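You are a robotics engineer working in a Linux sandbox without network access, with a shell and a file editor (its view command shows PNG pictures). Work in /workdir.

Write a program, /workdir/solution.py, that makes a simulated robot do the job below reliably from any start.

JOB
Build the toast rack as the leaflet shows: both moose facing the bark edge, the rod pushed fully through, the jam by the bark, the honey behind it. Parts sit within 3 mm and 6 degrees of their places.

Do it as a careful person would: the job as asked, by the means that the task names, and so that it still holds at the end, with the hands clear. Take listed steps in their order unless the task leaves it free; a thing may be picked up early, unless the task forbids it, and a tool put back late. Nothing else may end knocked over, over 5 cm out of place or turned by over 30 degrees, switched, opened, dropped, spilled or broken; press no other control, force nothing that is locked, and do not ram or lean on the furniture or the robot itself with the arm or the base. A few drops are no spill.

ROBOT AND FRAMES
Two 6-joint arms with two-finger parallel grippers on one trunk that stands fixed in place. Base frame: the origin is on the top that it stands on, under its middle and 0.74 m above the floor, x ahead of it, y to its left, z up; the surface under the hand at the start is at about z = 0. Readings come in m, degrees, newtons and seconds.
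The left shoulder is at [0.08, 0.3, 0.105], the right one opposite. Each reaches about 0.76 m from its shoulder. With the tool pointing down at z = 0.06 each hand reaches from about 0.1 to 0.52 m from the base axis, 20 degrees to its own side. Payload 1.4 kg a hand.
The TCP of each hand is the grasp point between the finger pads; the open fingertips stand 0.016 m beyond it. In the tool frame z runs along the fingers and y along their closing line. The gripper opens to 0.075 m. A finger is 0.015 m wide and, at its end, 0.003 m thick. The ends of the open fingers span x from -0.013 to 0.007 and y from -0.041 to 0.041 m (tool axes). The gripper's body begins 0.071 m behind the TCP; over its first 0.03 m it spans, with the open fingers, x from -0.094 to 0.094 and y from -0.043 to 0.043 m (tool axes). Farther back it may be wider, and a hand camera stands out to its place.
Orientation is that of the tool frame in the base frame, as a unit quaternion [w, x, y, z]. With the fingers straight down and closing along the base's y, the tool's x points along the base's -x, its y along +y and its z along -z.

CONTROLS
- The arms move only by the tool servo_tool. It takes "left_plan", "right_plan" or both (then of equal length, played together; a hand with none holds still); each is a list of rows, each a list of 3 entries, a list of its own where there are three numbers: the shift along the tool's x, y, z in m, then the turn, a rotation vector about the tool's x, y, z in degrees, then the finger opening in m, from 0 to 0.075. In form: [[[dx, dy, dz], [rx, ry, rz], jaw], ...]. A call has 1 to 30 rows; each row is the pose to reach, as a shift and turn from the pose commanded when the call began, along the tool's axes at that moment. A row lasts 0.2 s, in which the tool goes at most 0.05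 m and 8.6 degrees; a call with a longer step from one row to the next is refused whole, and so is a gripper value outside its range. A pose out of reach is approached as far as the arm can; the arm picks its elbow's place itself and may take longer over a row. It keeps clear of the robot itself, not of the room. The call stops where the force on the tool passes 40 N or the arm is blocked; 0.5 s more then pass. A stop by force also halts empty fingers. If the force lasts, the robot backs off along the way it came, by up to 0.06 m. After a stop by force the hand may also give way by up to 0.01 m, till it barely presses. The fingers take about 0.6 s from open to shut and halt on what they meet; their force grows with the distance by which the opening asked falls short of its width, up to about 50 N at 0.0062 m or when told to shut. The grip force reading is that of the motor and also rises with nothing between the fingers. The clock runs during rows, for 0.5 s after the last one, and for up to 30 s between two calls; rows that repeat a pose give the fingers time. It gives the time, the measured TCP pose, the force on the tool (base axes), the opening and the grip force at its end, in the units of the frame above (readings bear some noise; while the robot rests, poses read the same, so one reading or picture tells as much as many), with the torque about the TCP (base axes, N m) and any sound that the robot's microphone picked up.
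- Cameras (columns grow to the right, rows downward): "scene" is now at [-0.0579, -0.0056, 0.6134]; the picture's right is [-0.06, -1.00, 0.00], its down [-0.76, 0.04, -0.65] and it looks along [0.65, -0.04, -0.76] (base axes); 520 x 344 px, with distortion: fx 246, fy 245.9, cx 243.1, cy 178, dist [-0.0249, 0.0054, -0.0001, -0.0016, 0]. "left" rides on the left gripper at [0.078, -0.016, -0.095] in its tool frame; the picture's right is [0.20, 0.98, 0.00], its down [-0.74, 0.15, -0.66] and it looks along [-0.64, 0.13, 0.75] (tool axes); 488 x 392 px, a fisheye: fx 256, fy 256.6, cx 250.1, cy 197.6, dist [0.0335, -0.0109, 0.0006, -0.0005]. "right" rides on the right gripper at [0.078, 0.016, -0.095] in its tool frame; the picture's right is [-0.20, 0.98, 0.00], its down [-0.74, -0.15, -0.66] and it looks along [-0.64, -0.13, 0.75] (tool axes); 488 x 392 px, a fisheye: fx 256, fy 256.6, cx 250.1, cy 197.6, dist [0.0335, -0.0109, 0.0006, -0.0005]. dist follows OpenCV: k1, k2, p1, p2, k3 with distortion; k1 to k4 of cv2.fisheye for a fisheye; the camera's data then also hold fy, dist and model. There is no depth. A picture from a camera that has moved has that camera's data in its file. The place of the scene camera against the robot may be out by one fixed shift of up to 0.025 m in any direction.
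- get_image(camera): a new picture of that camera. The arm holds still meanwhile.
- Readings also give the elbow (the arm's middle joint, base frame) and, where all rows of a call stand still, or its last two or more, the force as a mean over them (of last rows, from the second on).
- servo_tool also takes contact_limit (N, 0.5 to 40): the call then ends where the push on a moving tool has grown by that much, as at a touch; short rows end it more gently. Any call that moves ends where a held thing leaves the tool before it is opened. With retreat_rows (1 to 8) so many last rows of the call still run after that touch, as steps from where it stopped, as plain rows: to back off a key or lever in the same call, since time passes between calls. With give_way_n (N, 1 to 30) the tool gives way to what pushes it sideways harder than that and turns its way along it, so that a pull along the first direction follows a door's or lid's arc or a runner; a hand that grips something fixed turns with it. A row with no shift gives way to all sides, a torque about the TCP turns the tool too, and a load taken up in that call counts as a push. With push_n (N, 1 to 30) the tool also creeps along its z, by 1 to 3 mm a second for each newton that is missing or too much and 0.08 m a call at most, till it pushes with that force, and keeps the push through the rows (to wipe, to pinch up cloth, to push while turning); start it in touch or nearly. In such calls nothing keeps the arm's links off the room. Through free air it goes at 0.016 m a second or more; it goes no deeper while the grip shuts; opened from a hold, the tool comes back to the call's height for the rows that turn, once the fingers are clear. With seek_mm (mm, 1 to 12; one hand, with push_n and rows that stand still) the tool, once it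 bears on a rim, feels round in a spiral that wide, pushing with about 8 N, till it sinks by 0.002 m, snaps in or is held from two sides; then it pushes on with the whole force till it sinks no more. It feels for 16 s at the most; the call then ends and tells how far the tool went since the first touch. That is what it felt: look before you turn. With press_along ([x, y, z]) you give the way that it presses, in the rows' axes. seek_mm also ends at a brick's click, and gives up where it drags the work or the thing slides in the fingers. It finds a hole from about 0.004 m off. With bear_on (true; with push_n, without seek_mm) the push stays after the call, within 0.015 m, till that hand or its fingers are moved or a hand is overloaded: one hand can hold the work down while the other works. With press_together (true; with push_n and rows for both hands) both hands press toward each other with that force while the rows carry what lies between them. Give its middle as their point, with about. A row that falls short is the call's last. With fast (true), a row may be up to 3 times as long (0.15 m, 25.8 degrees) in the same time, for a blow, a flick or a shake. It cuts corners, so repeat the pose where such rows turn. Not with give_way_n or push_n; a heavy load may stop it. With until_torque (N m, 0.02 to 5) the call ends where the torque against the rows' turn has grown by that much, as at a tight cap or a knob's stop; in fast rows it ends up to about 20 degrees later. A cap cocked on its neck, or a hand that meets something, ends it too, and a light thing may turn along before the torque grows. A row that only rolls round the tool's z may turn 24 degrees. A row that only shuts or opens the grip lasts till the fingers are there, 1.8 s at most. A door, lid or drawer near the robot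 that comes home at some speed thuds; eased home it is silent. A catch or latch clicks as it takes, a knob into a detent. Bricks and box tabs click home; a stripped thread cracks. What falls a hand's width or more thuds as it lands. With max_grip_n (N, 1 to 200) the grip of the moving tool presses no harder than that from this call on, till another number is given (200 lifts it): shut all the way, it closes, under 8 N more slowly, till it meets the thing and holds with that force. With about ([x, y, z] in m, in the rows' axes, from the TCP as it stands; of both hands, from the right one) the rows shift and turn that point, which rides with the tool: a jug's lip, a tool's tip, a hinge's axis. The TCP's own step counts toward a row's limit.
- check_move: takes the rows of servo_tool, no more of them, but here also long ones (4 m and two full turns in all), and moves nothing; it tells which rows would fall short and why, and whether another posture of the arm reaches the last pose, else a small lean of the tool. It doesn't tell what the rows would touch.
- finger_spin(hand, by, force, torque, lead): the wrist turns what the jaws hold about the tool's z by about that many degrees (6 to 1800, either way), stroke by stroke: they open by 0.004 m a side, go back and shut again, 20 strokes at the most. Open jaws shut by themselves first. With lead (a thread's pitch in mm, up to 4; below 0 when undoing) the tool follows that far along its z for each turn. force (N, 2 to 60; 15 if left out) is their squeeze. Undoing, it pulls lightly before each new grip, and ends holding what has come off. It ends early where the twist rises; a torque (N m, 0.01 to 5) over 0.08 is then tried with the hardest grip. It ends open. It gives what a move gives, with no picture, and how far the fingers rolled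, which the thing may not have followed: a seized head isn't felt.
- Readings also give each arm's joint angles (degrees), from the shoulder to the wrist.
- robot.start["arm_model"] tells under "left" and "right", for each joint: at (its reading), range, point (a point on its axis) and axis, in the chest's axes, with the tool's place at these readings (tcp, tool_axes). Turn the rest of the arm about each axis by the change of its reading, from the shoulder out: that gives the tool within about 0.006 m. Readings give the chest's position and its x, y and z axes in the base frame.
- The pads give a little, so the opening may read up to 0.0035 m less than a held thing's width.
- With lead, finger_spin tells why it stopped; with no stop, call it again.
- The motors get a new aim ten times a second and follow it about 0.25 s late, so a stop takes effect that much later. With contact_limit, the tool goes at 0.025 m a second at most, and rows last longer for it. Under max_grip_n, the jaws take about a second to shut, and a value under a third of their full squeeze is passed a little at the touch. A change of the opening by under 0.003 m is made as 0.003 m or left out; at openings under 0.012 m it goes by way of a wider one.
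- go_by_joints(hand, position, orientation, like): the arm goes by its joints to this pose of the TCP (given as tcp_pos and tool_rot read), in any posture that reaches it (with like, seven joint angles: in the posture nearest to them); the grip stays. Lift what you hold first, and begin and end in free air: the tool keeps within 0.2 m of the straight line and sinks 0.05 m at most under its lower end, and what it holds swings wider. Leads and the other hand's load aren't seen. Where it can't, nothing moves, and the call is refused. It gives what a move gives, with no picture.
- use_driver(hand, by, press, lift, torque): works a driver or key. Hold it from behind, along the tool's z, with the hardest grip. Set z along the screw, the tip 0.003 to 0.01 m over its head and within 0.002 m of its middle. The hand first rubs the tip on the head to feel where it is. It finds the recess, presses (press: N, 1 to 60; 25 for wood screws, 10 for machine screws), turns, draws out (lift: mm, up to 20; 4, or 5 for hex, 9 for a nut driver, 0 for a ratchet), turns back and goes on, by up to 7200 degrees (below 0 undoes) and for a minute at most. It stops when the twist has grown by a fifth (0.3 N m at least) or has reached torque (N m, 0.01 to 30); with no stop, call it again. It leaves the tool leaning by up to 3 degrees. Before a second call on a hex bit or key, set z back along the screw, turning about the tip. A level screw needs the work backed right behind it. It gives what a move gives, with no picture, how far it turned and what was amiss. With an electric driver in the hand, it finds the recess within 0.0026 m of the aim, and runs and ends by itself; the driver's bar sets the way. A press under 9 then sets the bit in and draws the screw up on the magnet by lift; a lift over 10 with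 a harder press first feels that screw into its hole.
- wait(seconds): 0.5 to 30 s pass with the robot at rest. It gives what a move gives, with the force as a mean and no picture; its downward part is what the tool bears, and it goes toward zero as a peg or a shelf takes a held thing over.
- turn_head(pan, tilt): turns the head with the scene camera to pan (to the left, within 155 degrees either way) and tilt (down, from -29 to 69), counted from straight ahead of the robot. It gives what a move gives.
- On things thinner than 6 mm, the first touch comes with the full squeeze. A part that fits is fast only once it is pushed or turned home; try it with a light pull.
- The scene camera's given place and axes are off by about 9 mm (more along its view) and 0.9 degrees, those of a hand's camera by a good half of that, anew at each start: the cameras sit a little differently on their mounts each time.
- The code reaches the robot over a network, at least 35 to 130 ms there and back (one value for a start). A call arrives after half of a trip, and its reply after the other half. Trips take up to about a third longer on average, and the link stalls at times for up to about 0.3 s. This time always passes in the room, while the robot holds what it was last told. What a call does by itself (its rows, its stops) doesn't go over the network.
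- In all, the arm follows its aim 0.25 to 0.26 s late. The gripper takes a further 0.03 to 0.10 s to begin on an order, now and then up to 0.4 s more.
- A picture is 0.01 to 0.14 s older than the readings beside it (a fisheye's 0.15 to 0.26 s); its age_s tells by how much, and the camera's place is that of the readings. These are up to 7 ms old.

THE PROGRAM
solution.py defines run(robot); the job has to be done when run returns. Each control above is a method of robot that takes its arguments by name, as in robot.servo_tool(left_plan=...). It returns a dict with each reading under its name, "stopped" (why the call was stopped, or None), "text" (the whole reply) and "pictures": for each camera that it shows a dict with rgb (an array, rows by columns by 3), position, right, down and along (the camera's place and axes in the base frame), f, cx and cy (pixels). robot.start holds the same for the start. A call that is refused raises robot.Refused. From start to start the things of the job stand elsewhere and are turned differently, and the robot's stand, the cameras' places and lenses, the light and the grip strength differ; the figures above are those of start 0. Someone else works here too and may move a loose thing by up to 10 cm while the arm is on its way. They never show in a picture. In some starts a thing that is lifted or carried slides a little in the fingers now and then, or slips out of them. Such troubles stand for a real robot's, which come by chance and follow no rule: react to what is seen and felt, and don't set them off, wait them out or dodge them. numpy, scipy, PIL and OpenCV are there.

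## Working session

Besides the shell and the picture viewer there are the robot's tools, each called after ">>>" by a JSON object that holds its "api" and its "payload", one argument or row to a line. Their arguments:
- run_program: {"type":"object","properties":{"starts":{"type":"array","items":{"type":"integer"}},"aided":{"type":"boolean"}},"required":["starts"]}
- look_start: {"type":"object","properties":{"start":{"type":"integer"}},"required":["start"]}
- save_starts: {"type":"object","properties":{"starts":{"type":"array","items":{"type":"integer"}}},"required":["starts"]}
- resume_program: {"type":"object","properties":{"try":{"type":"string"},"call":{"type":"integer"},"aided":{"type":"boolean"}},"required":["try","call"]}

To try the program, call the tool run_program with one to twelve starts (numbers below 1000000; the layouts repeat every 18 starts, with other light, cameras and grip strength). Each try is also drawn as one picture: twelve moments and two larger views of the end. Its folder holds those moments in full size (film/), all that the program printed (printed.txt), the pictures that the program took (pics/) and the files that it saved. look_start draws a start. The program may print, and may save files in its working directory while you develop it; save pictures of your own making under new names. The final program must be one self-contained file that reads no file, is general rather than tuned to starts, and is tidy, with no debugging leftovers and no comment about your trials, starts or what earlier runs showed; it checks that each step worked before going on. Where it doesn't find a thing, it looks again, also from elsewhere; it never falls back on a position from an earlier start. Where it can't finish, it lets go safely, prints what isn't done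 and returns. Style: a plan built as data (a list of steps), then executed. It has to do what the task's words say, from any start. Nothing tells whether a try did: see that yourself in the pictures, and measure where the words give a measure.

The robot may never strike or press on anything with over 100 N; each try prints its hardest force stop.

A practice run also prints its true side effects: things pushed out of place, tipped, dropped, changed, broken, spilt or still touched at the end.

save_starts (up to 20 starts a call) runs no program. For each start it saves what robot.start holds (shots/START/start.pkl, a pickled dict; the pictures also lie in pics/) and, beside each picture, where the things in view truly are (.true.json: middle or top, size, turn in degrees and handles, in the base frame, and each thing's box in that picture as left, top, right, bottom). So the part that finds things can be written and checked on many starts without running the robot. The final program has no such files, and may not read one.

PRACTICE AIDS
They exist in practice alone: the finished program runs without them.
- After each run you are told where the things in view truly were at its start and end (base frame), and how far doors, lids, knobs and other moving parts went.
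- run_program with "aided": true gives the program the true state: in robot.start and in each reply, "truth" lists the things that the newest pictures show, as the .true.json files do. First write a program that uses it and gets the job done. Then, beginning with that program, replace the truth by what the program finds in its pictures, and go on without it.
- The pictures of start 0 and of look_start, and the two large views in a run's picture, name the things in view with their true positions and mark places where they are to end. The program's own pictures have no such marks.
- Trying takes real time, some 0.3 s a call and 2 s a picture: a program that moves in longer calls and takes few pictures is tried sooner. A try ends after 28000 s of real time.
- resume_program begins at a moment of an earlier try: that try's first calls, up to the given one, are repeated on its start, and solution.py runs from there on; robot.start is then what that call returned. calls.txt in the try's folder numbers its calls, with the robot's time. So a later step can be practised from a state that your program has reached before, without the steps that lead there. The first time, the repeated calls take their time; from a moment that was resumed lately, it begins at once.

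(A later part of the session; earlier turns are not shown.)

```bash
cd /workdir && cat src/c_see.py src/d_belief.py src/e_find.py
```

```text
# ---------------------------------------------------------------- pictures

def camera_pose(data):
    axes = Rotation.from_matrix(np.array([data["right"], data["down"], data["along"]]).T)
    return frame(axes.as_matrix(), np.array(data["position"]) * 1000)


def sample(image, pixels):
    """Bilinear values of an image at any array of pixels."""
    flat = pixels.reshape(-1, 2).astype(np.float32)
    grid = np.concatenate([flat, np.zeros((-len(flat) % 512, 2), np.float32)]).reshape(-1, 512, 2)
    values = cv2.remap(image, grid, None, cv2.INTER_LINEAR, borderMode=cv2.BORDER_REPLICATE)
    return values.reshape((-1,) + image.shape[2:])[:len(flat)].reshape(pixels.shape[:-1] + image.shape[2:])


class Picture:
    """One picture of a hand's fisheye camera, with the joint angles and openings of both hands at its time."""

    def __init__(self, data, hand, joints, gaps):
        self.hand, self.joints, self.gaps = hand, dict(joints), dict(gaps)
        self.focal, self.centre = np.array([data["f"], data["fy"]]), np.array([data["cx"], data["cy"]])
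        self.bending = np.r_[data["dist"][::-1], 1]
        self.rgb = cv2.GaussianBlur(data["rgb"].astype(np.float32), (0, 0), 0.6)
        r, g, b = np.moveaxis(np.log(self.rgb + 6), -1, 0)
        light = 0.4 * r + 0.45 * g + 0.15 * b
        self.tones = {PALE: light / 0.5, DARK: -light / 0.7, GREEN: (g - r) / 0.4, BROWN: (1.5 * (r - g) - g) / 0.6,
                      RED: (r - g) / 0.5, YELLOW: (g - b - 1.5 * (r - g)) / 0.25, AMBER: (g - b) / 0.4}
        rows, columns = np.indices(light.shape)
        self.lens = (np.hypot(columns - self.centre[0], rows - self.centre[1]) < self.focal[0] * 1.03).astype(np.uint8)
        self.lens[:4] = self.lens[-4:] = self.lens[:, :4] = self.lens[:, -4:] = 0
        self.clear = self.lens

    def project(self, points):
        radius = np.hypot(points[..., 0], points[..., 1]) + 1e-9
        angle = np.arctan2(radius, points[..., 2])
        scale = angle * np.polyval(self.bending, np.minimum(angle, 1.4) ** 2) / radius
        return points[..., :2] * scale[..., None] * self.focal + self.centre

    def rays(self, pixels):
        plane = (pixels - self.centre) / self.focal
        radius = norm(plane, axis=-1, keepdims=True)
        angle = radius
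        for _ in range(4):
            angle = radius / np.polyval(self.bending, angle ** 2)
        return np.concatenate([unit(plane) * np.sin(angle), np.cos(angle)], -1)

    def mask_hands(self, tools):
        """Marks what the hands hide; tools holds their poses in the camera's frame."""
        hidden = np.zeros_like(self.lens)
        for hand, tool in tools.items():
            for corners in hand_parts(self.gaps[hand])[:-2 if hand == self.hand else None]:
                points = apply(tool, corners)
                if points[:, 2].max() > 5:
                    flat = (points[:, :2] / np.maximum(points[:, 2:], 5)).astype(np.float32)
                    rim = along(points[cv2.convexHull(flat, returnPoints=False)[:, 0]], 3.0)[0]
                    cv2.fillPoly(hidden, [np.round(self.project(rim)).astype(np.int32)], 1)
        self.clear = self.lens * (1 - cv2.dilate(hidden, np.ones((7, 7), np.uint8)))

    @staticmethod
    def within(mask, pixels):
        u, v = np.moveaxis(np.round(pixels).astype(int), -1, 0)
        return mask[np.clip(v, 0, mask.shape[0] - 1), np.clip(u, 0, mask.shape[1] - 1)] > 0

    def tone(self, tones, pixels, blur=0.0):
        """Tone maps at the pixels; the last axis but one runs with tones."""
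        values = np.zeros(pixels.shape[:-1], np.float32)
        for tone in set(tones):
            image = cv2.GaussianBlur(self.tones[tone], (0, 0), blur) if blur else self.tones[tone]
            values[..., tones == tone] = sample(image, pixels[..., tones == tone, :])
        return values

    def trace(self, outline, pose):
        """Pixels of an outline and its outward normals there; pose is the thing's in the camera's frame."""
        pixels, ahead, beside = (self.project(apply(pose, outline.points + step))
                                 for step in (0, outline.directions * 0.1, outline.outward * 0.1))
        normals = unit(ahead - pixels)[:, ::-1] * (-1, 1)
        return pixels, normals * np.sign(((beside - pixels) * normals).sum(1))[:, None]

    def outline(self, shape, pose):
        """The evenly spaced part of a shape's outline that neither the hand nor the shape itself hides."""
        eye = inv(pose)[:3, 3]
        outline = shape.outline(eye)
        pixels, normals = self.trace(outline, pose)
        keep = self.within(self.lens if isinstance(shape, Fingers) else self.clear, pixels)
        if keep.any() and not shape.convex:
            cover = np.zeros(np.multiply(self.lens.shape, 2), np.uint8)
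            corners = np.round(self.project(apply(pose, shape.corners)) * 16).astype(np.int32)
            for number in np.flatnonzero(shape.front(eye)):
                cv2.fillPoly(cover, [corners[shape.faces[number]]], 1, shift=3)
            for depth, covered in ((-1.2, True), (1.2, False), (2.5, False)):
                keep &= self.within(cover, (pixels + normals * depth) * 2) == covered
        cells = np.c_[np.round(pixels / 3), np.round(normals)][keep]
        return subset(outline, np.flatnonzero(keep)[np.unique(cells, axis=0, return_index=True)[1]])

    def edges(self, pixels, normals, tones, reach):
        """For each pixel: how far out along its normal the edge lies, less the bleed of its bright side, and whether there is one."""
        steps = np.arange(-reach - 2, reach + 2.1, 0.5)
        lines = pixels + normals * steps[:, None, None] + normals[:, ::-1] * (-1, 1) * np.array([-1, 0, 1])[:, None, None, None]
        colour, tone = sample(self.rgb, lines).mean(0), self.tone(tones, lines).mean(0)
        slope = norm(colour[5:-1] - colour[1:-5], axis=-1)
        before, here, after = slope[:-2], slope[1:-1], slope[2:]
        drop, steps = tone[1:-7] - tone[7:-1], steps[4:-4]
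        merit = (here >= before) * (here > after) * (drop > 0.25) * np.sqrt(here) * np.minimum(drop, 1)
        best = np.argmax(merit * np.exp(-(steps[:, None] / reach) ** 2), 0), np.arange(len(pixels))
        refined = 0.25 * (before - after)[best] / np.minimum((before - 2 * here + after)[best], -1e-6)
        inner, outer = ((side[best].mean(-1) + 1) ** 2.2 for side in (colour[1:-7], colour[7:-1]))
        bleed = 0.45 * (outer - inner) / (outer + inner)
        return steps[best[0]] + np.clip(refined, -0.25, 0.25) + bleed, merit[best] > 0

    def sensitivity(self, outline, pose, normals):
        """Pixels that each outline point moves along its normal for a twist of the thing."""
        steps = spread(0.01, 0.005)
        moved = self.project(apply(pose @ from_twist(np.diag(steps)), outline.points))
        return (((moved - self.project(apply(pose, outline.points))) * normals).sum(-1) / steps[:, None]).T


Fit = namedtuple("Fit", "twist information count share")


def fit_outline(picture, shape, pose, cov, visible, guess=None):
    """Fits a shape whose pose in the camera's frame is known within cov, a covariance of its twist."""
    rng = np.random.default_rng(0)
    twist, scatter, prior = np.zeros(6), cov * 2, inv(cov)
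    if guess is not None:
        twist, scatter = to_twist(inv(pose) @ guess), inv(prior / 2 + np.diag(spread(4, 3) ** -2))
    for _ in range(7):
        now = pose @ from_twist(twist)
        outline = visible(picture.outline(shape, now), twist)
        if len(outline.points) < 12:
            return Fit(twist, None, 0, 0.0)
        pixels, normals = picture.trace(outline, now)
        slopes = picture.sensitivity(outline, now, normals)
        doubt = np.sqrt(np.einsum("ni,ij,nj->n", slopes, scatter, slopes).mean())
        if doubt < 1.2:
            break
        few = rng.permutation(len(pixels))[:120]
        trials = twist + rng.normal(size=(900, 6)) @ np.linalg.cholesky(scatter).T
        moved = picture.project(apply(pose @ from_twist(trials), outline.points[few]))
        width = np.clip(doubt * 0.35, 1.5, 5)
        inner, outer = picture.tone(outline.tones[few], np.array([moved - normals[few] * width, moved + normals[few] * width]), width * 0.4)
        scores = np.clip(inner - outer, -0.5, 1).mean(1) - 0.004 * np.einsum("ni,ij,nj->n", trials, prior, trials)
        best = np.argsort(-scores)[:25]
        twist = trials[best[:6]].mean(0)
        scatter = np.cov(trials[best].T) + scatter * 0.05
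    for reach in (3.5, 2.5, 2.0, 2.0):
        now = pose @ from_twist(twist)
        pixels, normals = picture.trace(outline, now)
        slopes = picture.sensitivity(outline, now, normals)
        offsets, found = picture.edges(pixels, normals, outline.tones, reach)
        step = np.zeros(6)
        for _ in range(4):
            misses = offsets - slopes @ step
            weights = found / (1 + (misses / (reach * 0.25)) ** 2) / (0.35 ** 2 * (1 + found.sum() / 25))
            information = slopes.T @ (slopes * weights[:, None])
            step = np.linalg.solve(information + prior, slopes.T @ (weights * offsets) - prior @ twist)
        twist = twist + step
    good = found & (np.abs(misses) < 0.9)
    return Fit(twist, information, int(good.sum()), good.mean())


# ---------------------------------------------------------------- what is believed

class Thing:
    """A frame that rides on a parent, with the rows of its twist in the filter."""

    def __init__(self, parent, local, shape, rows):
        self.parent, self.local, self.shape, self.rows = parent, local, shape, rows


class Belief:
    """Kalman filter over the places of all things and the errors of both arms."""

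    ERROR = np.array([[1.5, 1.5, 1.5, 2.0, 2.0, 2.5], [0.3, 0.3, 0.3, 0.5, 0.5, 0.5], [0.01, 0.6, 0.6, 0.6, 0.6, 0.01],
                      [0.15, 0.15, 0.15, 0.2, 0.2, 0.3]])

    def __init__(self, arms):
        self.arms, self.things, self.cov = arms, {}, np.zeros((0, 0))
        self.errors = {hand: np.zeros_like(self.ERROR) for hand in arms}
        self.rows = {hand: self.grow(self.ERROR.ravel()) for hand in arms}
        self.joints = {}

    def copy(self):
        twin = copy(self)
        twin.cov, twin.joints = self.cov.copy(), dict(self.joints)
        twin.errors = {hand: errors.copy() for hand, errors in self.errors.items()}
        twin.things = {name: copy(thing) for name, thing in self.things.items()}
        return twin

    def grow(self, sigma):
        size = len(self.cov)
        self.cov = np.pad(self.cov, (0, len(sigma)))
        self.cov[size:, size:] = np.diag(sigma ** 2)
        return slice(size, len(self.cov))

    def put(self, name, parent, local, sigma, shape=None, about=np.eye(4)):
        """Enters a thing, or forgets where it was and enters it anew."""
        if name not in self.things:
            self.things[name] = Thing(parent, local, shape, self.grow(sigma))
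        thing = self.things[name]
        thing.parent, thing.local = parent, local
        self.cov[thing.rows], self.cov[:, thing.rows] = 0, 0
        self.loosen(name, sigma, about)

    def forget(self, name):
        for child in [child for child, thing in self.things.items() if thing.parent == name]:
            self.forget(child)
        self.things.pop(name, None)

    def loosen(self, name, sigma, about=np.eye(4)):
        """Adds doubt about a thing, given in the axes of a pose in its frame."""
        rows, root = self.things[name].rows, adjoint(about) * sigma
        self.cov[rows, rows] += root @ root.T

    def hand_over(self, name, parent):
        """Lets a thing ride on another parent from where it is."""
        (pose, old), (above, new), thing = self.locate(name), self.locate(parent), self.things[name]
        change = np.eye(len(self.cov))
        change[thing.rows] = adjoint(inv(pose)) @ (old - new)
        self.cov = change @ self.cov @ change.T
        thing.parent, thing.local = parent, inv(above) @ pose

    def note_joints(self, hand, joints):
        """Takes new joint readings; the play that was seen in the joints fades as they move."""
        travel = np.abs(joints - self.joints.get(hand, joints))
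        kept = np.exp(-travel.mean() / 30 - travel / 40 - 0.08 * np.minimum(travel / 0.3, 1))
        rows = np.arange(len(self.cov))[self.rows[hand]][-6:]
        self.errors[hand][-1] *= kept
        self.cov[rows] *= kept[:, None]
        self.cov[:, rows] *= kept
        self.cov[rows, rows] += (1 - kept ** 2) * self.ERROR[-1] ** 2
        self.joints[hand] = joints

    def joint_error(self, hand, joints):
        return (self.arms[hand].error_terms(joints) * self.errors[hand][:-1]).sum(-2) + self.errors[hand][-1]

    def true_joints(self, hand):
        return self.joints[hand] + self.joint_error(hand, self.joints[hand])

    def locate(self, name):
        """The pose of a frame, and its twist in base axes for each row of the filter."""
        if name is None:
            return np.eye(4), np.zeros((6, len(self.cov)))
        if name in self.arms:
            arm, joints = self.arms[name], self.true_joints(name)
            terms = np.r_[arm.error_terms(self.joints[name]), np.ones((1, 6))]
            slopes = np.zeros((6, len(self.cov)))
            slopes[:, self.rows[name]] = (arm.jacobian(joints)[:, None] * terms).reshape(6, -1)
            return arm.pose(joints), slopes
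        thing = self.things[name]
        pose, slopes = self.locate(thing.parent)
        pose = pose @ thing.local
        slopes[:, thing.rows] += adjoint(pose)
        return pose, slopes

    def pose(self, name):
        if name in self.things:
            return self.pose(self.things[name].parent) @ self.things[name].local
        return self.arms[name].pose(self.true_joints(name)) if name else np.eye(4)

    def relative(self, name, other):
        """The pose of a frame in another, and its twist in its own axes for each row of the filter."""
        (pose, slopes), (base, base_slopes) = self.locate(name), self.locate(other)
        return inv(base) @ pose, adjoint(inv(pose)) @ (slopes - base_slopes)

    def correct(self, slopes, cov, twist, information):
        """Takes in a fit: the twist found under the prior cov, and the information that it adds."""
        gain = self.cov @ slopes.T
        change = gain @ np.linalg.solve(cov, twist)
        self.cov = self.cov - gain @ np.linalg.solve(np.eye(6) + information @ cov, information) @ gain.T
        self.cov = (self.cov + self.cov.T) / 2
        for hand, rows in self.rows.items():
            self.errors[hand] += change[rows].reshape(self.ERROR.shape)
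        for thing in self.things.values():
            thing.local = thing.local @ from_twist(change[thing.rows])

    def solids(self, but=()):
        """Names, shapes and inverse poses of the things that take up room."""
        return [(name, thing.shape, inv(self.pose(name))) for name, thing in self.things.items()
                if isinstance(thing.shape, Solid) and name not in but]

    def camera(self, picture):
        """Goes back to the moment of a picture and gives the pose of its camera."""
        for hand, joints in picture.joints.items():
            self.note_joints(hand, joints)
        camera = self.pose(picture.hand + " camera")
        picture.mask_hands({hand: inv(camera) @ self.pose(hand) for hand in self.arms})
        return camera

    def unhidden(self, name, eye):
        """A filter for a thing's outline: drops what lies behind other things or before things of its own tone."""
        pose, others = self.pose(name), self.solids(but=[name])
        tones = self.things[name].shape.tones - {PALE}

        def visible(outline, twist):
            points = apply(pose @ from_twist(twist), outline.points)
            rays, lengths = unit(points - eye), norm(points - eye, axis=1)
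            keep = np.ones(len(points), bool)
            for _, shape, back in others:
                start, ways = apply(back, [eye])[0], rays @ back[:3, :3].T
                nearest = ways @ (shape.middle - start)
                near = np.flatnonzero(keep & (norm(start + ways * nearest[:, None] - shape.middle, axis=1) < shape.radius + 3))
                depths = nearest[near, None] + np.arange(-shape.radius, shape.radius, 4.0)
                counted = (depths > 0) & ((depths < lengths[near, None] + 1) | bool(shape.tones & tones))
                margin = 0.0 if PALE in shape.tones else 2.0
                keep[near] = ~(counted & (shape.distance(start + ways[near, None] * depths[..., None]) < margin)).any(1)
            return subset(outline, keep)
        return visible

    def observe(self, picture, name, least=0.5, guess=None):
        """Fits a thing, or the hand's own fingers, and gives the share of the outline found, or 0 if it is not believed."""
        camera = self.camera(picture)
        pose, slopes = self.relative(name, picture.hand + " camera")
        cov = slopes @ self.cov @ slopes.T + np.diag(spread(0.1, 0.05) ** 2)
        if name in self.arms:
            fit = fit_outline(picture, Fingers(picture.gaps[name]), pose, cov, lambda outline, _: outline)
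        else:
            fit = fit_outline(picture, self.things[name].shape, pose, cov, self.unhidden(name, camera[:3, 3]),
                              None if guess is None else inv(camera) @ guess)
        if fit.count < 15 or fit.share < least or fit.twist @ np.linalg.solve(cov, fit.twist) > 50:
            return 0.0
        self.correct(slopes, cov, fit.twist, fit.information)
        return fit.share


# ---------------------------------------------------------------- searching

GRID = 3.0
STRONG = {RED: 1.8, AMBER: 2.6, GREEN: 0.5}


def sweep(belief, pictures, parts, attitudes, centre, extent):
    """Tries a group of shapes in each attitude all over a patch of the table; gives the best pose of each, best first."""
    margin = max(norm(apply(local, shape.corners), axis=1).max() for shape, local in parts) + 2 * GRID
    rim, half = int(margin / GRID), (np.broadcast_to(extent, 2) / GRID).astype(int)
    xs, ys = (centre[k] + GRID * np.arange(-half[k] - rim, half[k] + rim + 1) for k in (0, 1))
    floor = np.stack(np.meshgrid(xs, ys, [0.0], indexing="ij"), -1)[:, :, 0]
    scores = np.zeros((len(attitudes), *(2 * half + 1)), np.float32)
    rng = np.random.default_rng(0)
    for picture in pictures:
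        camera = belief.camera(picture)
        back, eye = inv(camera), camera[:3, 3] - (*centre[:2], 0)
        ground, layers = apply(back, floor).astype(np.float32), {}
        maps = {tone: np.where(picture.clear, cv2.GaussianBlur(image, (0, 0), 0.8), np.nan) for tone, image in picture.tones.items()}

        def window(tone, cell):
            if (tone, cell[2]) not in layers:
                layers[tone, cell[2]] = sample(maps[tone], picture.project(ground + np.float32(back[:3, 2] * cell[2] * GRID)))
            return layers[tone, cell[2]][rim + cell[0]:, rim + cell[1]:][:scores.shape[1], :scores.shape[2]]

        for score, attitude in zip(scores, attitudes):
            for shape, local in parts:
                pose = attitude @ local
                outline = shape.outline(apply(inv(pose), [eye])[0])
                outline = subset(outline, rng.permutation(len(outline.points))[:max(35, 120 // len(parts))])
                inner, outer = (np.round(apply(pose, outline.points + outline.outward * depth) / GRID).astype(int)
                                for depth in (-GRID, GRID))
                for tone, a, b in zip(outline.tones, inner, outer):
                    score += np.fmin(np.fmax(window(tone, a) - window(tone, b), 0), 1) / len(inner) / len(parts)
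    found = []
    for score, attitude in zip(scores, attitudes):
        i, j = np.unravel_index(score.argmax(), score.shape)
        found.append((score[i, j], shift(xs[rim + i], ys[rim + j]) @ attitude))
    return sorted(found, key=lambda entry: -entry[0])


def coloured_spots(belief, pictures, tone, level):
    """Places on the table where a strong colour shows, the largest first."""
    spots = []
    for picture in pictures:
        camera = belief.camera(picture)
        strong = (picture.tones[tone] > level) & (picture.clear > 0) & ((picture.tones[GREEN] < 0) | (tone == GREEN))
        strong = cv2.morphologyEx(strong.astype(np.uint8), cv2.MORPH_OPEN, np.ones((3, 3), np.uint8))
        _, _, stats, middles = cv2.connectedComponentsWithStats(strong)
        for area, middle in zip(stats[1:, cv2.CC_STAT_AREA], middles[1:]):
            ray = camera[:3, :3] @ picture.rays(middle)
            length = (25 - camera[2, 3]) / min(ray[2], -0.01)
            if 0 < length < 650:
                spots.append((area * (length / picture.focal[0]) ** 2, camera[:3, 3] + ray * length))
    places = []
    for area, place in sorted(spots, key=lambda spot: -spot[0]):
        if area > 40 and all(norm(place - other) > 35 for other in places):
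            places.append(place)
    return places
```

```bash
cd /workdir && cat src/f_move.py src/g_look.py
```

```text
# ---------------------------------------------------------------- moving

def hand_balls(hand, gap):
    """Centres and radii of balls that stand for a hand; the fingers are points on their surface."""
    elbow, knee, tip, pad, heel, far = FINGER
    lines = [[FINGER_ROOT[1], elbow, knee, tip, (-9, 2.6, 15), (-26, 7.4, -12), (-50, 24.5, -53), FINGER_ROOT[3]],
             [FINGER_ROOT[0], (7, 1, -12), pad, heel, far, FINGER_ROOT[2]],
             [(-1, 2.6, 15), (-4, 7.4, -12), (-12, 24.5, -53)], [(-15, 7.4, -12), (-31, 24.5, -53)]]
    finger = np.concatenate([along(line, 7.0, closed=False)[0] for line in lines] + [[tip, pad, heel]]) + (0, gap / 2, 0)
    balls = [(*point * (1, side, 1), 0) for point in finger for side in (1, -1)]
    balls += [(x, y, -85, 19) for x in (-7, -31, -55, -79) for y in (-36, -12, 12, 36)]
    balls += [(-44, 0, z, 32) for z in (-120, -145, -170)]
    side = 1 if hand == "right" else -1
    balls += [(96, 19 * side, -116, 25)] + [(x, 0.15 * (x + 44) * side, -127, 9) for x in (0, 20, 40, 60)]
    return np.array(balls)


def arm_balls(arm, joints):
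    """Balls for the forearm and wrist, and balls for the upper arm and its foot."""
    links = arm.links(joints)
    foot, shoulder, elbow, wrist, knuckle = (link[..., :3, 3] for link in links[:5])

    def chain(a, b, count, radius):
        centres = np.moveaxis(np.linspace(a, b, count), 0, -2)
        return np.concatenate([centres, np.full(centres.shape[:-1] + (1,), radius)], -1)
    return (np.concatenate([chain(elbow, wrist, 8, 38), chain(wrist, knuckle, 3, 42)], -2),
            np.concatenate([chain(foot, shoulder, 4, 48), chain(shoulder, elbow, 8, 38)], -2))


def other_hand(hand):
    return HANDS[1 - HANDS.index(hand)]


def coarse(balls):
    """All true balls, but only some of the points."""
    radii = balls[..., 3].reshape(-1, balls.shape[-2])[0]
    return balls[..., (radii > 0) | (np.arange(len(radii)) % 9 == 0), :]


def gap_between(balls, others):
    lengths = norm(balls[..., :, None, :3] - others[..., None, :, :3], axis=-1)
    return (lengths - balls[..., :, None, 3] - others[..., None, :, 3]).min((-1, -2))


class Motion:
    """Moves the hands to true poses, around what is believed to stand on the table."""

    HEAD_POST = np.array([(-20 - z / 15, 0, z, 45) for z in range(0, 600, 40)])

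    def __init__(self, robot):
        self.robot = robot
        self.arms = {hand: Arm(robot.start, hand) for hand in HANDS}
        self.belief = Belief(self.arms)
        self.asked = {hand: OPEN for hand in HANDS}
        self.held = {hand: None for hand in HANDS}
        self.parked = {hand: False for hand in HANDS}
        self.gap, self.mount, self.last_seen, self.stroke = {}, {}, {}, []
        self.floor, self.fence = 170.0, np.inf
        self.rng = np.random.default_rng(0)
        self.read(robot.start)
        for hand in HANDS:
            self.mount[hand] = inv(self.arms[hand].pose(self.belief.joints[hand])) @ camera_pose(robot.start["pictures"][hand])
            self.belief.put(hand + " camera", hand, self.mount[hand], spread((3.5, 3.5, 6), 0.4))

    def read(self, reply):
        self.reply, self.joints, self.moved = reply, {}, True
        for hand in HANDS:
            pose = frame(Rotation.from_quat(np.roll(reply[hand + "_tool_rot"], -1)).as_matrix(),
                         np.array(reply[hand + "_tcp_pos"]) * 1000)
            self.joints[hand], self.gap[hand] = self.arms[hand].joints(pose), reply[hand + "_finger_gap"] * 1000
        self.present()
        for hand, name in self.held.items():
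            if name and self.gap[hand] < 2.5:
                self.held[hand], self.last_seen[name] = None, self.belief.pose(name)
                self.belief.forget(name)
                raise Trouble(f"the {name} slipped out of the {hand} hand")

    def present(self):
        """Brings the belief back to the newest readings."""
        for hand in HANDS:
            self.belief.note_joints(hand, self.joints[hand])

    def picture(self, hand):
        data = self.robot.get_image(camera=hand)["pictures"][hand]
        self.joints[hand] = self.arms[hand].joints(camera_pose(data) @ inv(self.mount[hand]))
        self.present()
        return Picture(data, hand, self.joints, self.gap)

    def leeway(self, hand, joints):
        """Degrees that the motors have left at true joint angles."""
        return self.arms[hand].leeway(joints - self.belief.joint_error(hand, joints))

    def clearance(self, hand, joints, gap=None, load=None, but=(), alone=False):
        """Least distance of arm, hand and load, a (shape, pose in the hand), from all else at each of the joint angles."""
        arm, held = self.arms[hand], self.held[hand]
        if load is None and held:
            load = self.belief.things[held].shape, self.belief.things[held].local
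        local = hand_balls(hand, self.gap[hand] if gap is None else gap)
        if load:
            local = np.r_[local, np.insert(apply(load[1], load[0].cloud), 3, 0, 1)]
        centres = apply(arm.pose(joints), local[:, :3])
        tool = np.concatenate([centres, np.broadcast_to(local[:, 3:], centres.shape[:-1] + (1,))], -1)
        fore, upper = arm_balls(arm, joints)
        balls = np.concatenate([tool, fore], -2)
        room = np.minimum(balls[..., 2] - self.floor, (self.fence + balls[..., 2] * 0.6 - balls[..., 0]) * 0.85) - balls[..., 3]
        for _, shape, back in self.belief.solids(but=[held, *but]):
            points = apply(back, balls[..., :3])
            near = (np.abs(points - shape.middle) - np.ptp(shape.corners, axis=0) / 2).max(-1) < balls[..., 3] + 30
            room[near] = np.minimum(room[near], shape.distance(points[near]) - balls[near, 3])
        other, fixed = other_hand(hand), self.HEAD_POST
        if not alone:
            theirs = coarse(hand_balls(other, self.gap[other]))
            for stance in [self.belief.true_joints(other), *self.stroke]:
                placed = np.c_[apply(self.arms[other].pose(stance), theirs[:, :3]), theirs[:, 3]]
                fixed = np.concatenate([placed, *arm_balls(self.arms[other], stance), fixed])
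        return np.minimum.reduce([room.min(-1), gap_between(coarse(balls), fixed) - 10, gap_between(coarse(tool), upper) + 5,
                                  np.full(len(room), 30.0)])

    def travelled(self, hand, joints):
        """Millimetres that the hand sweeps from each of the joint angles to the next."""
        return norm(np.diff(apply(self.arms[hand].pose(joints), [(0, 0, 60), (100, 0, -120), (-90, 0, -90)]), axis=0), axis=-1).max(-1)

    def route(self, hand, goal):
        """Joint angles from here to the goal that keep clear of everything, or None."""
        arm, ends = self.arms[hand], np.array([self.belief.true_joints(hand), goal])
        places, rooms = arm.pose(ends)[:, :3, 3], self.clearance(hand, ends)

        def clear(joints):
            away = norm(arm.pose(joints)[:, None, :3, 3] - places, axis=-1)
            return self.clearance(hand, joints) >= np.minimum((rooms + 0.25 * away).min(1), 16) - 1.5

        def leg(a, b):
            return np.linspace(a, b, int(self.travelled(hand, np.linspace(a, b, 5)).sum() / 9) + 2)

        if clear(leg(*ends)).all():
            return leg(*ends)
        for width in (1.0, 1.5, 2.0):
            nodes = [ends[0] + (ends[1] - ends[0]) * self.rng.random((150, 1))
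                     + width * self.rng.normal((0, -10, -3, -12, 0, 0), (8, 9, 10, 14, 12, 15), (150, 6))]
            for pose in arm.pose(ends):
                sideways = self.rng.normal(0, 45, (50, 3)) + (0, 0, 45)
                sideways -= np.outer(sideways @ pose[:3, 1], pose[:3, 1])
                nodes.append(arm.joints(frame(origin=sideways) @ pose @ turn("y", self.rng.normal(0, 10 * width, 50))))
            nodes = np.concatenate(nodes)
            nodes = nodes[self.leeway(hand, nodes) > 2]
            nodes = np.r_[ends, nodes[clear(nodes)]]
            costs = norm((nodes[:, None] - nodes) * (1.5, 1.5, 1.2, 0.8, 0.6, 0.4), axis=-1) ** 1.3 + 25
            legs = {}
            while len(legs) < 120:
                _, before = dijkstra(costs, indices=1, return_predecessors=True)
                order = [0]
                while order[-1] > 1 or len(order) == 1:
                    order.append(before[order[-1]])
                if order[-1] < 0:
                    break
                for pair in zip(order, order[1:]):
                    if pair not in legs:
                        legs[pair] = leg(*nodes[list(pair)])
                        if not clear(legs[pair]).all():
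                            costs[pair] = costs[pair[::-1]] = np.inf
                            break
                else:
                    return np.concatenate([ends[:1]] + [legs[pair][1:] for pair in zip(order, order[1:])])
        return None

    def follow(self, hand, joints, **options):
        """Plays true joint angles, one to a row; tells whether all of them were played."""
        arm, self.parked[hand] = self.arms[hand], False
        read = joints - self.belief.joint_error(hand, joints - self.belief.joint_error(hand, joints))
        poses, last = arm.pose(read), arm.pose(self.joints[hand])
        for first in range(0, len(poses), 30):
            twists = to_twist(inv(last) @ poses[first:first + 30])
            rows = [[list(twist[:3] / 1000), list(np.degrees(twist[3:])), self.asked[hand] / 1000] for twist in twists]
            self.read(self.robot.servo_tool(**{hand + "_plan": rows}, **options))
            last = poses[first:first + 30][-1]
            if self.reply["stopped"] or any("out of reach" in key for key in self.reply):
                return False
        return True

    def paced(self, hand, joints, speeds):
        """Spreads rows along a path for the given speeds in millimetres a second, easing in and out."""
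        lengths = self.travelled(hand, joints)
        turns = np.degrees(norm(to_twist(inv(self.arms[hand].pose(joints[:-1])) @ self.arms[hand].pose(joints[1:]))[:, 3:], axis=1))
        clock = np.r_[0, np.cumsum(np.maximum(lengths / (0.2 * speeds), turns / 7) + 1e-6)]
        count = int(clock[-1]) + 1
        ticks = np.r_[0.4, np.arange(1, count), count - 0.3, count] * clock[-1] / count
        return np.stack([np.interp(ticks, clock, column) for column in joints.T], -1)

    def slide(self, hand, *goals, speed=60.0, **options):
        """Goes straight from pose to pose."""
        arm, poses = self.arms[hand], [self.belief.pose(hand)]
        for goal in goals:
            start, twist = poses[-1], to_twist(inv(poses[-1]) @ goal)
            poses += list(start @ from_twist(np.linspace(0, 1, int(norm(twist / spread(8, 4))) + 2)[1:, None] * twist))
        joints = arm.joints(np.array(poses))
        if np.isnan(joints).any():
            raise Trouble(f"the {hand} arm cannot reach that far")
        return self.follow(hand, self.paced(hand, joints, speed), **options)

    def travel(self, hand, goal, gap=None):
        """Goes to a pose by a clear route, slowly where things are near; the fingers narrow before it or widen after it."""
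        target = self.arms[hand].joints(goal)
        if gap is not None and gap < self.asked[hand]:
            self.set_gap(hand, gap)
        for _ in range(3):
            joints = self.route(hand, target) if self.leeway(hand, target) > 0 else None
            if joints is None:
                break
            speeds = np.clip(self.clearance(hand, joints[1:]) * 7, 50, 150 if self.held[hand] else 210)
            if self.follow(hand, self.paced(hand, joints, speeds)):
                if gap is not None and gap > self.asked[hand]:
                    self.set_gap(hand, gap)
                return
        raise Trouble(f"the {hand} hand found no clear way")

    def seek(self, hand, way, width):
        """Presses along a direction and feels round until what is held sinks in."""
        still = [[[0, 0, 0], [0, 0, 0], self.asked[hand] / 1000]] * 2
        press_along = list(way @ self.belief.pose(hand)[:3, :3])
        self.read(self.robot.servo_tool(**{hand + "_plan": still}, push_n=6, seek_mm=width, press_along=press_along))

    def set_gap(self, hand, gap, **options):
        self.asked[hand] = gap
        self.read(self.robot.servo_tool(**{hand + "_plan": [[[0, 0, 0], [0, 0, 0], gap / 1000]] * 2}, **options))


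# ---------------------------------------------------------------- looking

class Surveyor(Motion):
    """Chooses viewpoints, and finds the things of the job."""

    def __init__(self, robot):
        super().__init__(robot)
        self.album = []

    def snap(self, hand, *names, least=0.5):
        """Takes a picture from where the hand is; gives those of the named things that fit in it."""
        self.rest()
        self.album.append(self.picture(hand))
        return [name for name in names if self.belief.observe(self.album[-1], name, least)]

    def view(self, hand, target, distance=(220, 330), slant=(10, 50), heading=(-180, 180), unlike=()):
        """Takes the camera to where it sees a point in the free part of its picture, unlike the given pictures."""
        arm, count = self.arms[hand], 5000
        self.make_way(hand)
        mount = self.belief.things[hand + " camera"].local
        draw = lambda limits: self.rng.uniform(*limits, count)
        headings, lengths = draw(heading), draw(distance)
        sights = shift(*target) @ turn("z", headings) @ turn("y", -draw(slant)) @ turn("z", draw((-40, 40))) @ DOWN
        cameras = sights @ shift(z=-lengths) @ turn("z", 90) @ turn("x", -draw((12, 28))) @ turn("y", draw((-15, 15)))
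        tools = cameras @ inv(mount)
        joints = arm.joints(tools)
        usable = (arm.leeway(joints) > 7) & (np.minimum(tools[:, 2, 3], cameras[:, 2, 3] - 20) > self.floor + 37)
        costs = lengths / 100 + norm(joints - self.belief.true_joints(hand), axis=1) / 150
        for picture in unlike:
            if picture.hand == hand:
                apart = norm(cameras[:, :3, 3] - (arm.pose(picture.joints[hand]) @ mount)[:3, 3], axis=1)
                costs += 3 * np.exp(-apart / 70) + 3 * np.exp(-norm(joints - picture.joints[hand], axis=1) / 35)
        order = [k for k in np.argsort(costs) if usable[k]][:320]
        for group in (np.array(order[k:k + 40]) for k in range(0, len(order), 40)):
            for k in group[self.clearance(hand, joints[group]) > 20][:2]:
                try:
                    self.travel(hand, arm.pose(joints[k]))
                except Trouble:
                    continue
                return True
        return False

    def rest(self):
        """Lets the arms settle after a move."""
        if self.moved:
            self.read(self.robot.wait(seconds=0.5))
            self.moved = False

    def rise(self, hand):
        """Lifts a hand straight up above all that may stand on the table."""
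        pose = self.belief.pose(hand)
        swing = turn("z", -self.joints[hand][0])
        for lean in (20, 25, 30, 35, 40):
            goal = frame((swing @ turn("y", -lean) @ inv(swing) @ pose)[:3, :3], (*pose[:2, 3], 215))
            if self.leeway(hand, self.arms[hand].joints(goal)) > 6:
                break
        self.slide(hand, goal, speed=150)

    def stand_by(self, hand):
        """Takes a hand to its own side, high above the parts."""
        side = 1 if hand == "left" else -1
        self.travel(hand, shift(*self.arms[hand].base) @ turn("z", 18 * side) @ shift(230, 0, 235) @ turn("y", -25) @ DOWN)
        self.parked[hand] = True

    def make_way(self, hand):
        """Takes the other hand out of the way unless it holds something."""
        other = other_hand(hand)
        if not self.parked[other] and not self.held[other]:
            self.stand_by(other)

    def calibrate_camera(self, hand):
        """Learns how the camera sits on the hand from the fingers, seen against the wall."""
        fits = 0
        for lean, gap in ((55, OPEN), (55, 30), (40, OPEN), (65, 50), (25, OPEN)):
            self.asked[hand] = gap
            self.travel(hand, shift(*self.arms[hand].base) @ shift(300, 0, 290) @ turn("y", -lean - 15) @ DOWN)
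            fits += len(self.snap(hand, hand, least=0.7))
            if fits == 2:
                return
        raise Trouble(f"the {hand} camera does not see its fingers")

    def find_block(self, hand):
        """Finds the block with one hand, and learns that arm's errors from several views of it."""
        belief, side, first = self.belief, 1 if hand == "left" else -1, len(self.album)
        for attempt, y in enumerate((100, 0, 200, -120, 50, 150)):
            known = "block" in belief.things
            centre = belief.pose("block")[:3, 3] if known else np.array([310, y * side, BLOCK_HEIGHT])
            if not self.view(hand, centre, distance=(260, 400), slant=(10, 55), unlike=self.album[first:]):
                continue
            self.snap(hand)
            picture = self.album[-1]
            yaws = np.arange(-45, 46, 3) if attempt < 4 else np.arange(-180, 180, 3)
            if known:
                yaws = yaw_of(belief.pose("block")) + np.arange(-12, 13, 3)
            attitudes = [shift(z=BLOCK_HEIGHT + rise) @ turn("z", yaw) for yaw in yaws for rise in (-18, -9, 0, 9, 18)]
            for _, guess in sweep(belief, [picture], [(BLOCK, np.eye(4))], attitudes, centre, 75 if known else (130, 210))[:5]:
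                if not known:
                    belief.put("block", None, shift(z=BLOCK_HEIGHT - guess[2, 3]) @ guess, spread((60, 60, 0.3), (0.1, 0.1, 20)), BLOCK)
                if belief.observe(picture, "block", 0.7, guess):
                    for _ in range(4):
                        if self.view(hand, belief.pose("block")[:3, 3], distance=(200, 400), slant=(5, 55), unlike=self.album[first:]):
                            self.snap(hand, "block", least=0.65)
                    return
            if not known:
                belief.forget("block")
        raise Trouble(f"the {hand} camera did not find the block")

    def find_board(self, name, side):
        """Finds a parts board, which usually lies to the given side of the block, by what stands on it."""
        belief, packing = self.belief, PACKING[name]
        for offset in (280, 330, 220, -280):
            centre = belief.pose("block")[:3, 3] + (30, offset * side, 10)
            hand, first = self.nearest_hand(centre), len(self.album)
            for _ in range(3):
                if self.view(hand, centre, distance=(250, 360), slant=(35, 62), heading=(-45, 45), unlike=self.album[first:]):
                    self.snap(hand, "block", least=0.65)
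            pictures = self.album[first:]
            attitudes = [turn("z", yaw) for yaw in np.arange(-30, 31, 2.5)]
            for _, guess in sweep(belief, pictures, list(packing.values()), attitudes, centre - (40, 0, 0), (90, 120))[:2]:
                belief.put(name, None, guess, spread((5, 5, 0.3), (0.1, 0.1, 2.5)), BOARD)
                for part, (shape, local) in packing.items():
                    belief.put(part, name, local, spread((0.4, 0.4, 0.3), (0.7, 0.2, 0.6)) if part != "rod" else spread(2, 1), shape)
                seen = {part for picture in pictures for part in packing if belief.observe(picture, part)}
                if len(seen) >= len(packing) - 1:
                    return
                belief.forget(name)
        raise Trouble(f"the {name} was not found")

    def fit_jar(self, name, pictures, near, extent=45):
        """Fits a jar that stands, leans or lies near a place."""
        shape = JARS[name]
        standing = [shift(z=z) for z in (24.5, 34.5)]
        leaning = [shift(z=30) @ turn("z", yaw) @ turn("x", 18) for yaw in range(0, 360, 30)]
        lying = [shift(z=z) @ turn("z", yaw) @ turn("x", 90) for yaw in range(0, 360, 15) for z in (21.5, 31.5)]
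        best = 0.5, None
        for attitudes, sigma, bonus in ((standing, (1, 1), 0.04), (leaning, (5, 5), 0), (lying, (1.5, 6), 0)):
            for _, guess in sweep(self.belief, pictures, [(shape, np.eye(4))], attitudes, near, extent)[:2]:
                trial = self.belief.copy()
                trial.put(name, None, guess, spread(2.5, (*sigma, 0.1)), shape)
                shares = sorted(trial.observe(picture, name, 0.4) for picture in pictures)[-3:]
                if len(shares) > 1 and shares[-2]:
                    best = max(best, (np.mean(shares) + bonus, trial), key=lambda entry: entry[0])
        if best[1]:
            vars(self.belief).update(vars(best[1]))
        self.present()
        return bool(best[1])

    def find_jar(self, name, first=0):
        """Looks for a jar by its colour, in the pictures from the first on and then all over the table."""
        tone = JARS[name].colour
        tried = []
        for place in [None] + [(x, y, 0) for y in (350, 550, 150, -50, -250) for x in (230, 430)]:
            if place:
                first = len(self.album)
                if self.view(self.nearest_hand(place), place, distance=(250, 420), slant=(10, 55)):
                    self.snap(self.nearest_hand(place))
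            for spot in coloured_spots(self.belief, self.album[first:], tone, STRONG[tone])[:4]:
                taken = [shape.distance(apply(back, [spot]))[0] for _, shape, back in self.belief.solids(but=[name]) if tone in shape.tones]
                if min(taken, default=99) < 25 or any(norm(spot - other) < 30 for other in tried) or not 80 < spot[0] < 560:
                    continue
                tried.append(spot)
                if self.fit_jar(name, self.close_views(self.nearest_hand(spot), spot, 3), spot):
                    return
        raise Trouble(f"the {name} was not found")

    def close_views(self, hand, target, count, distance=(170, 380), slant=(10, 55), **limits):
        """Pictures of a place from several sides, each tied to the block and the panels that it shows."""
        first = len(self.album)
        for _ in range(count):
            if self.view(hand, target, distance, slant, unlike=self.album[first:], **limits):
                self.snap(hand, *self.landmarks(), least=0.75)
        return self.album[first:]

    def landmarks(self):
        return [name for name, thing in self.belief.things.items()
                if isinstance(thing.shape, Prism) and thing.shape is not BOARD and thing.parent not in HANDS]

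    def nearest_hand(self, point):
        return min(HANDS, key=lambda hand: norm(self.arms[hand].base - point))


def yaw_of(pose):
    return np.degrees(np.arctan2(pose[1, 0], pose[0, 0]))
```

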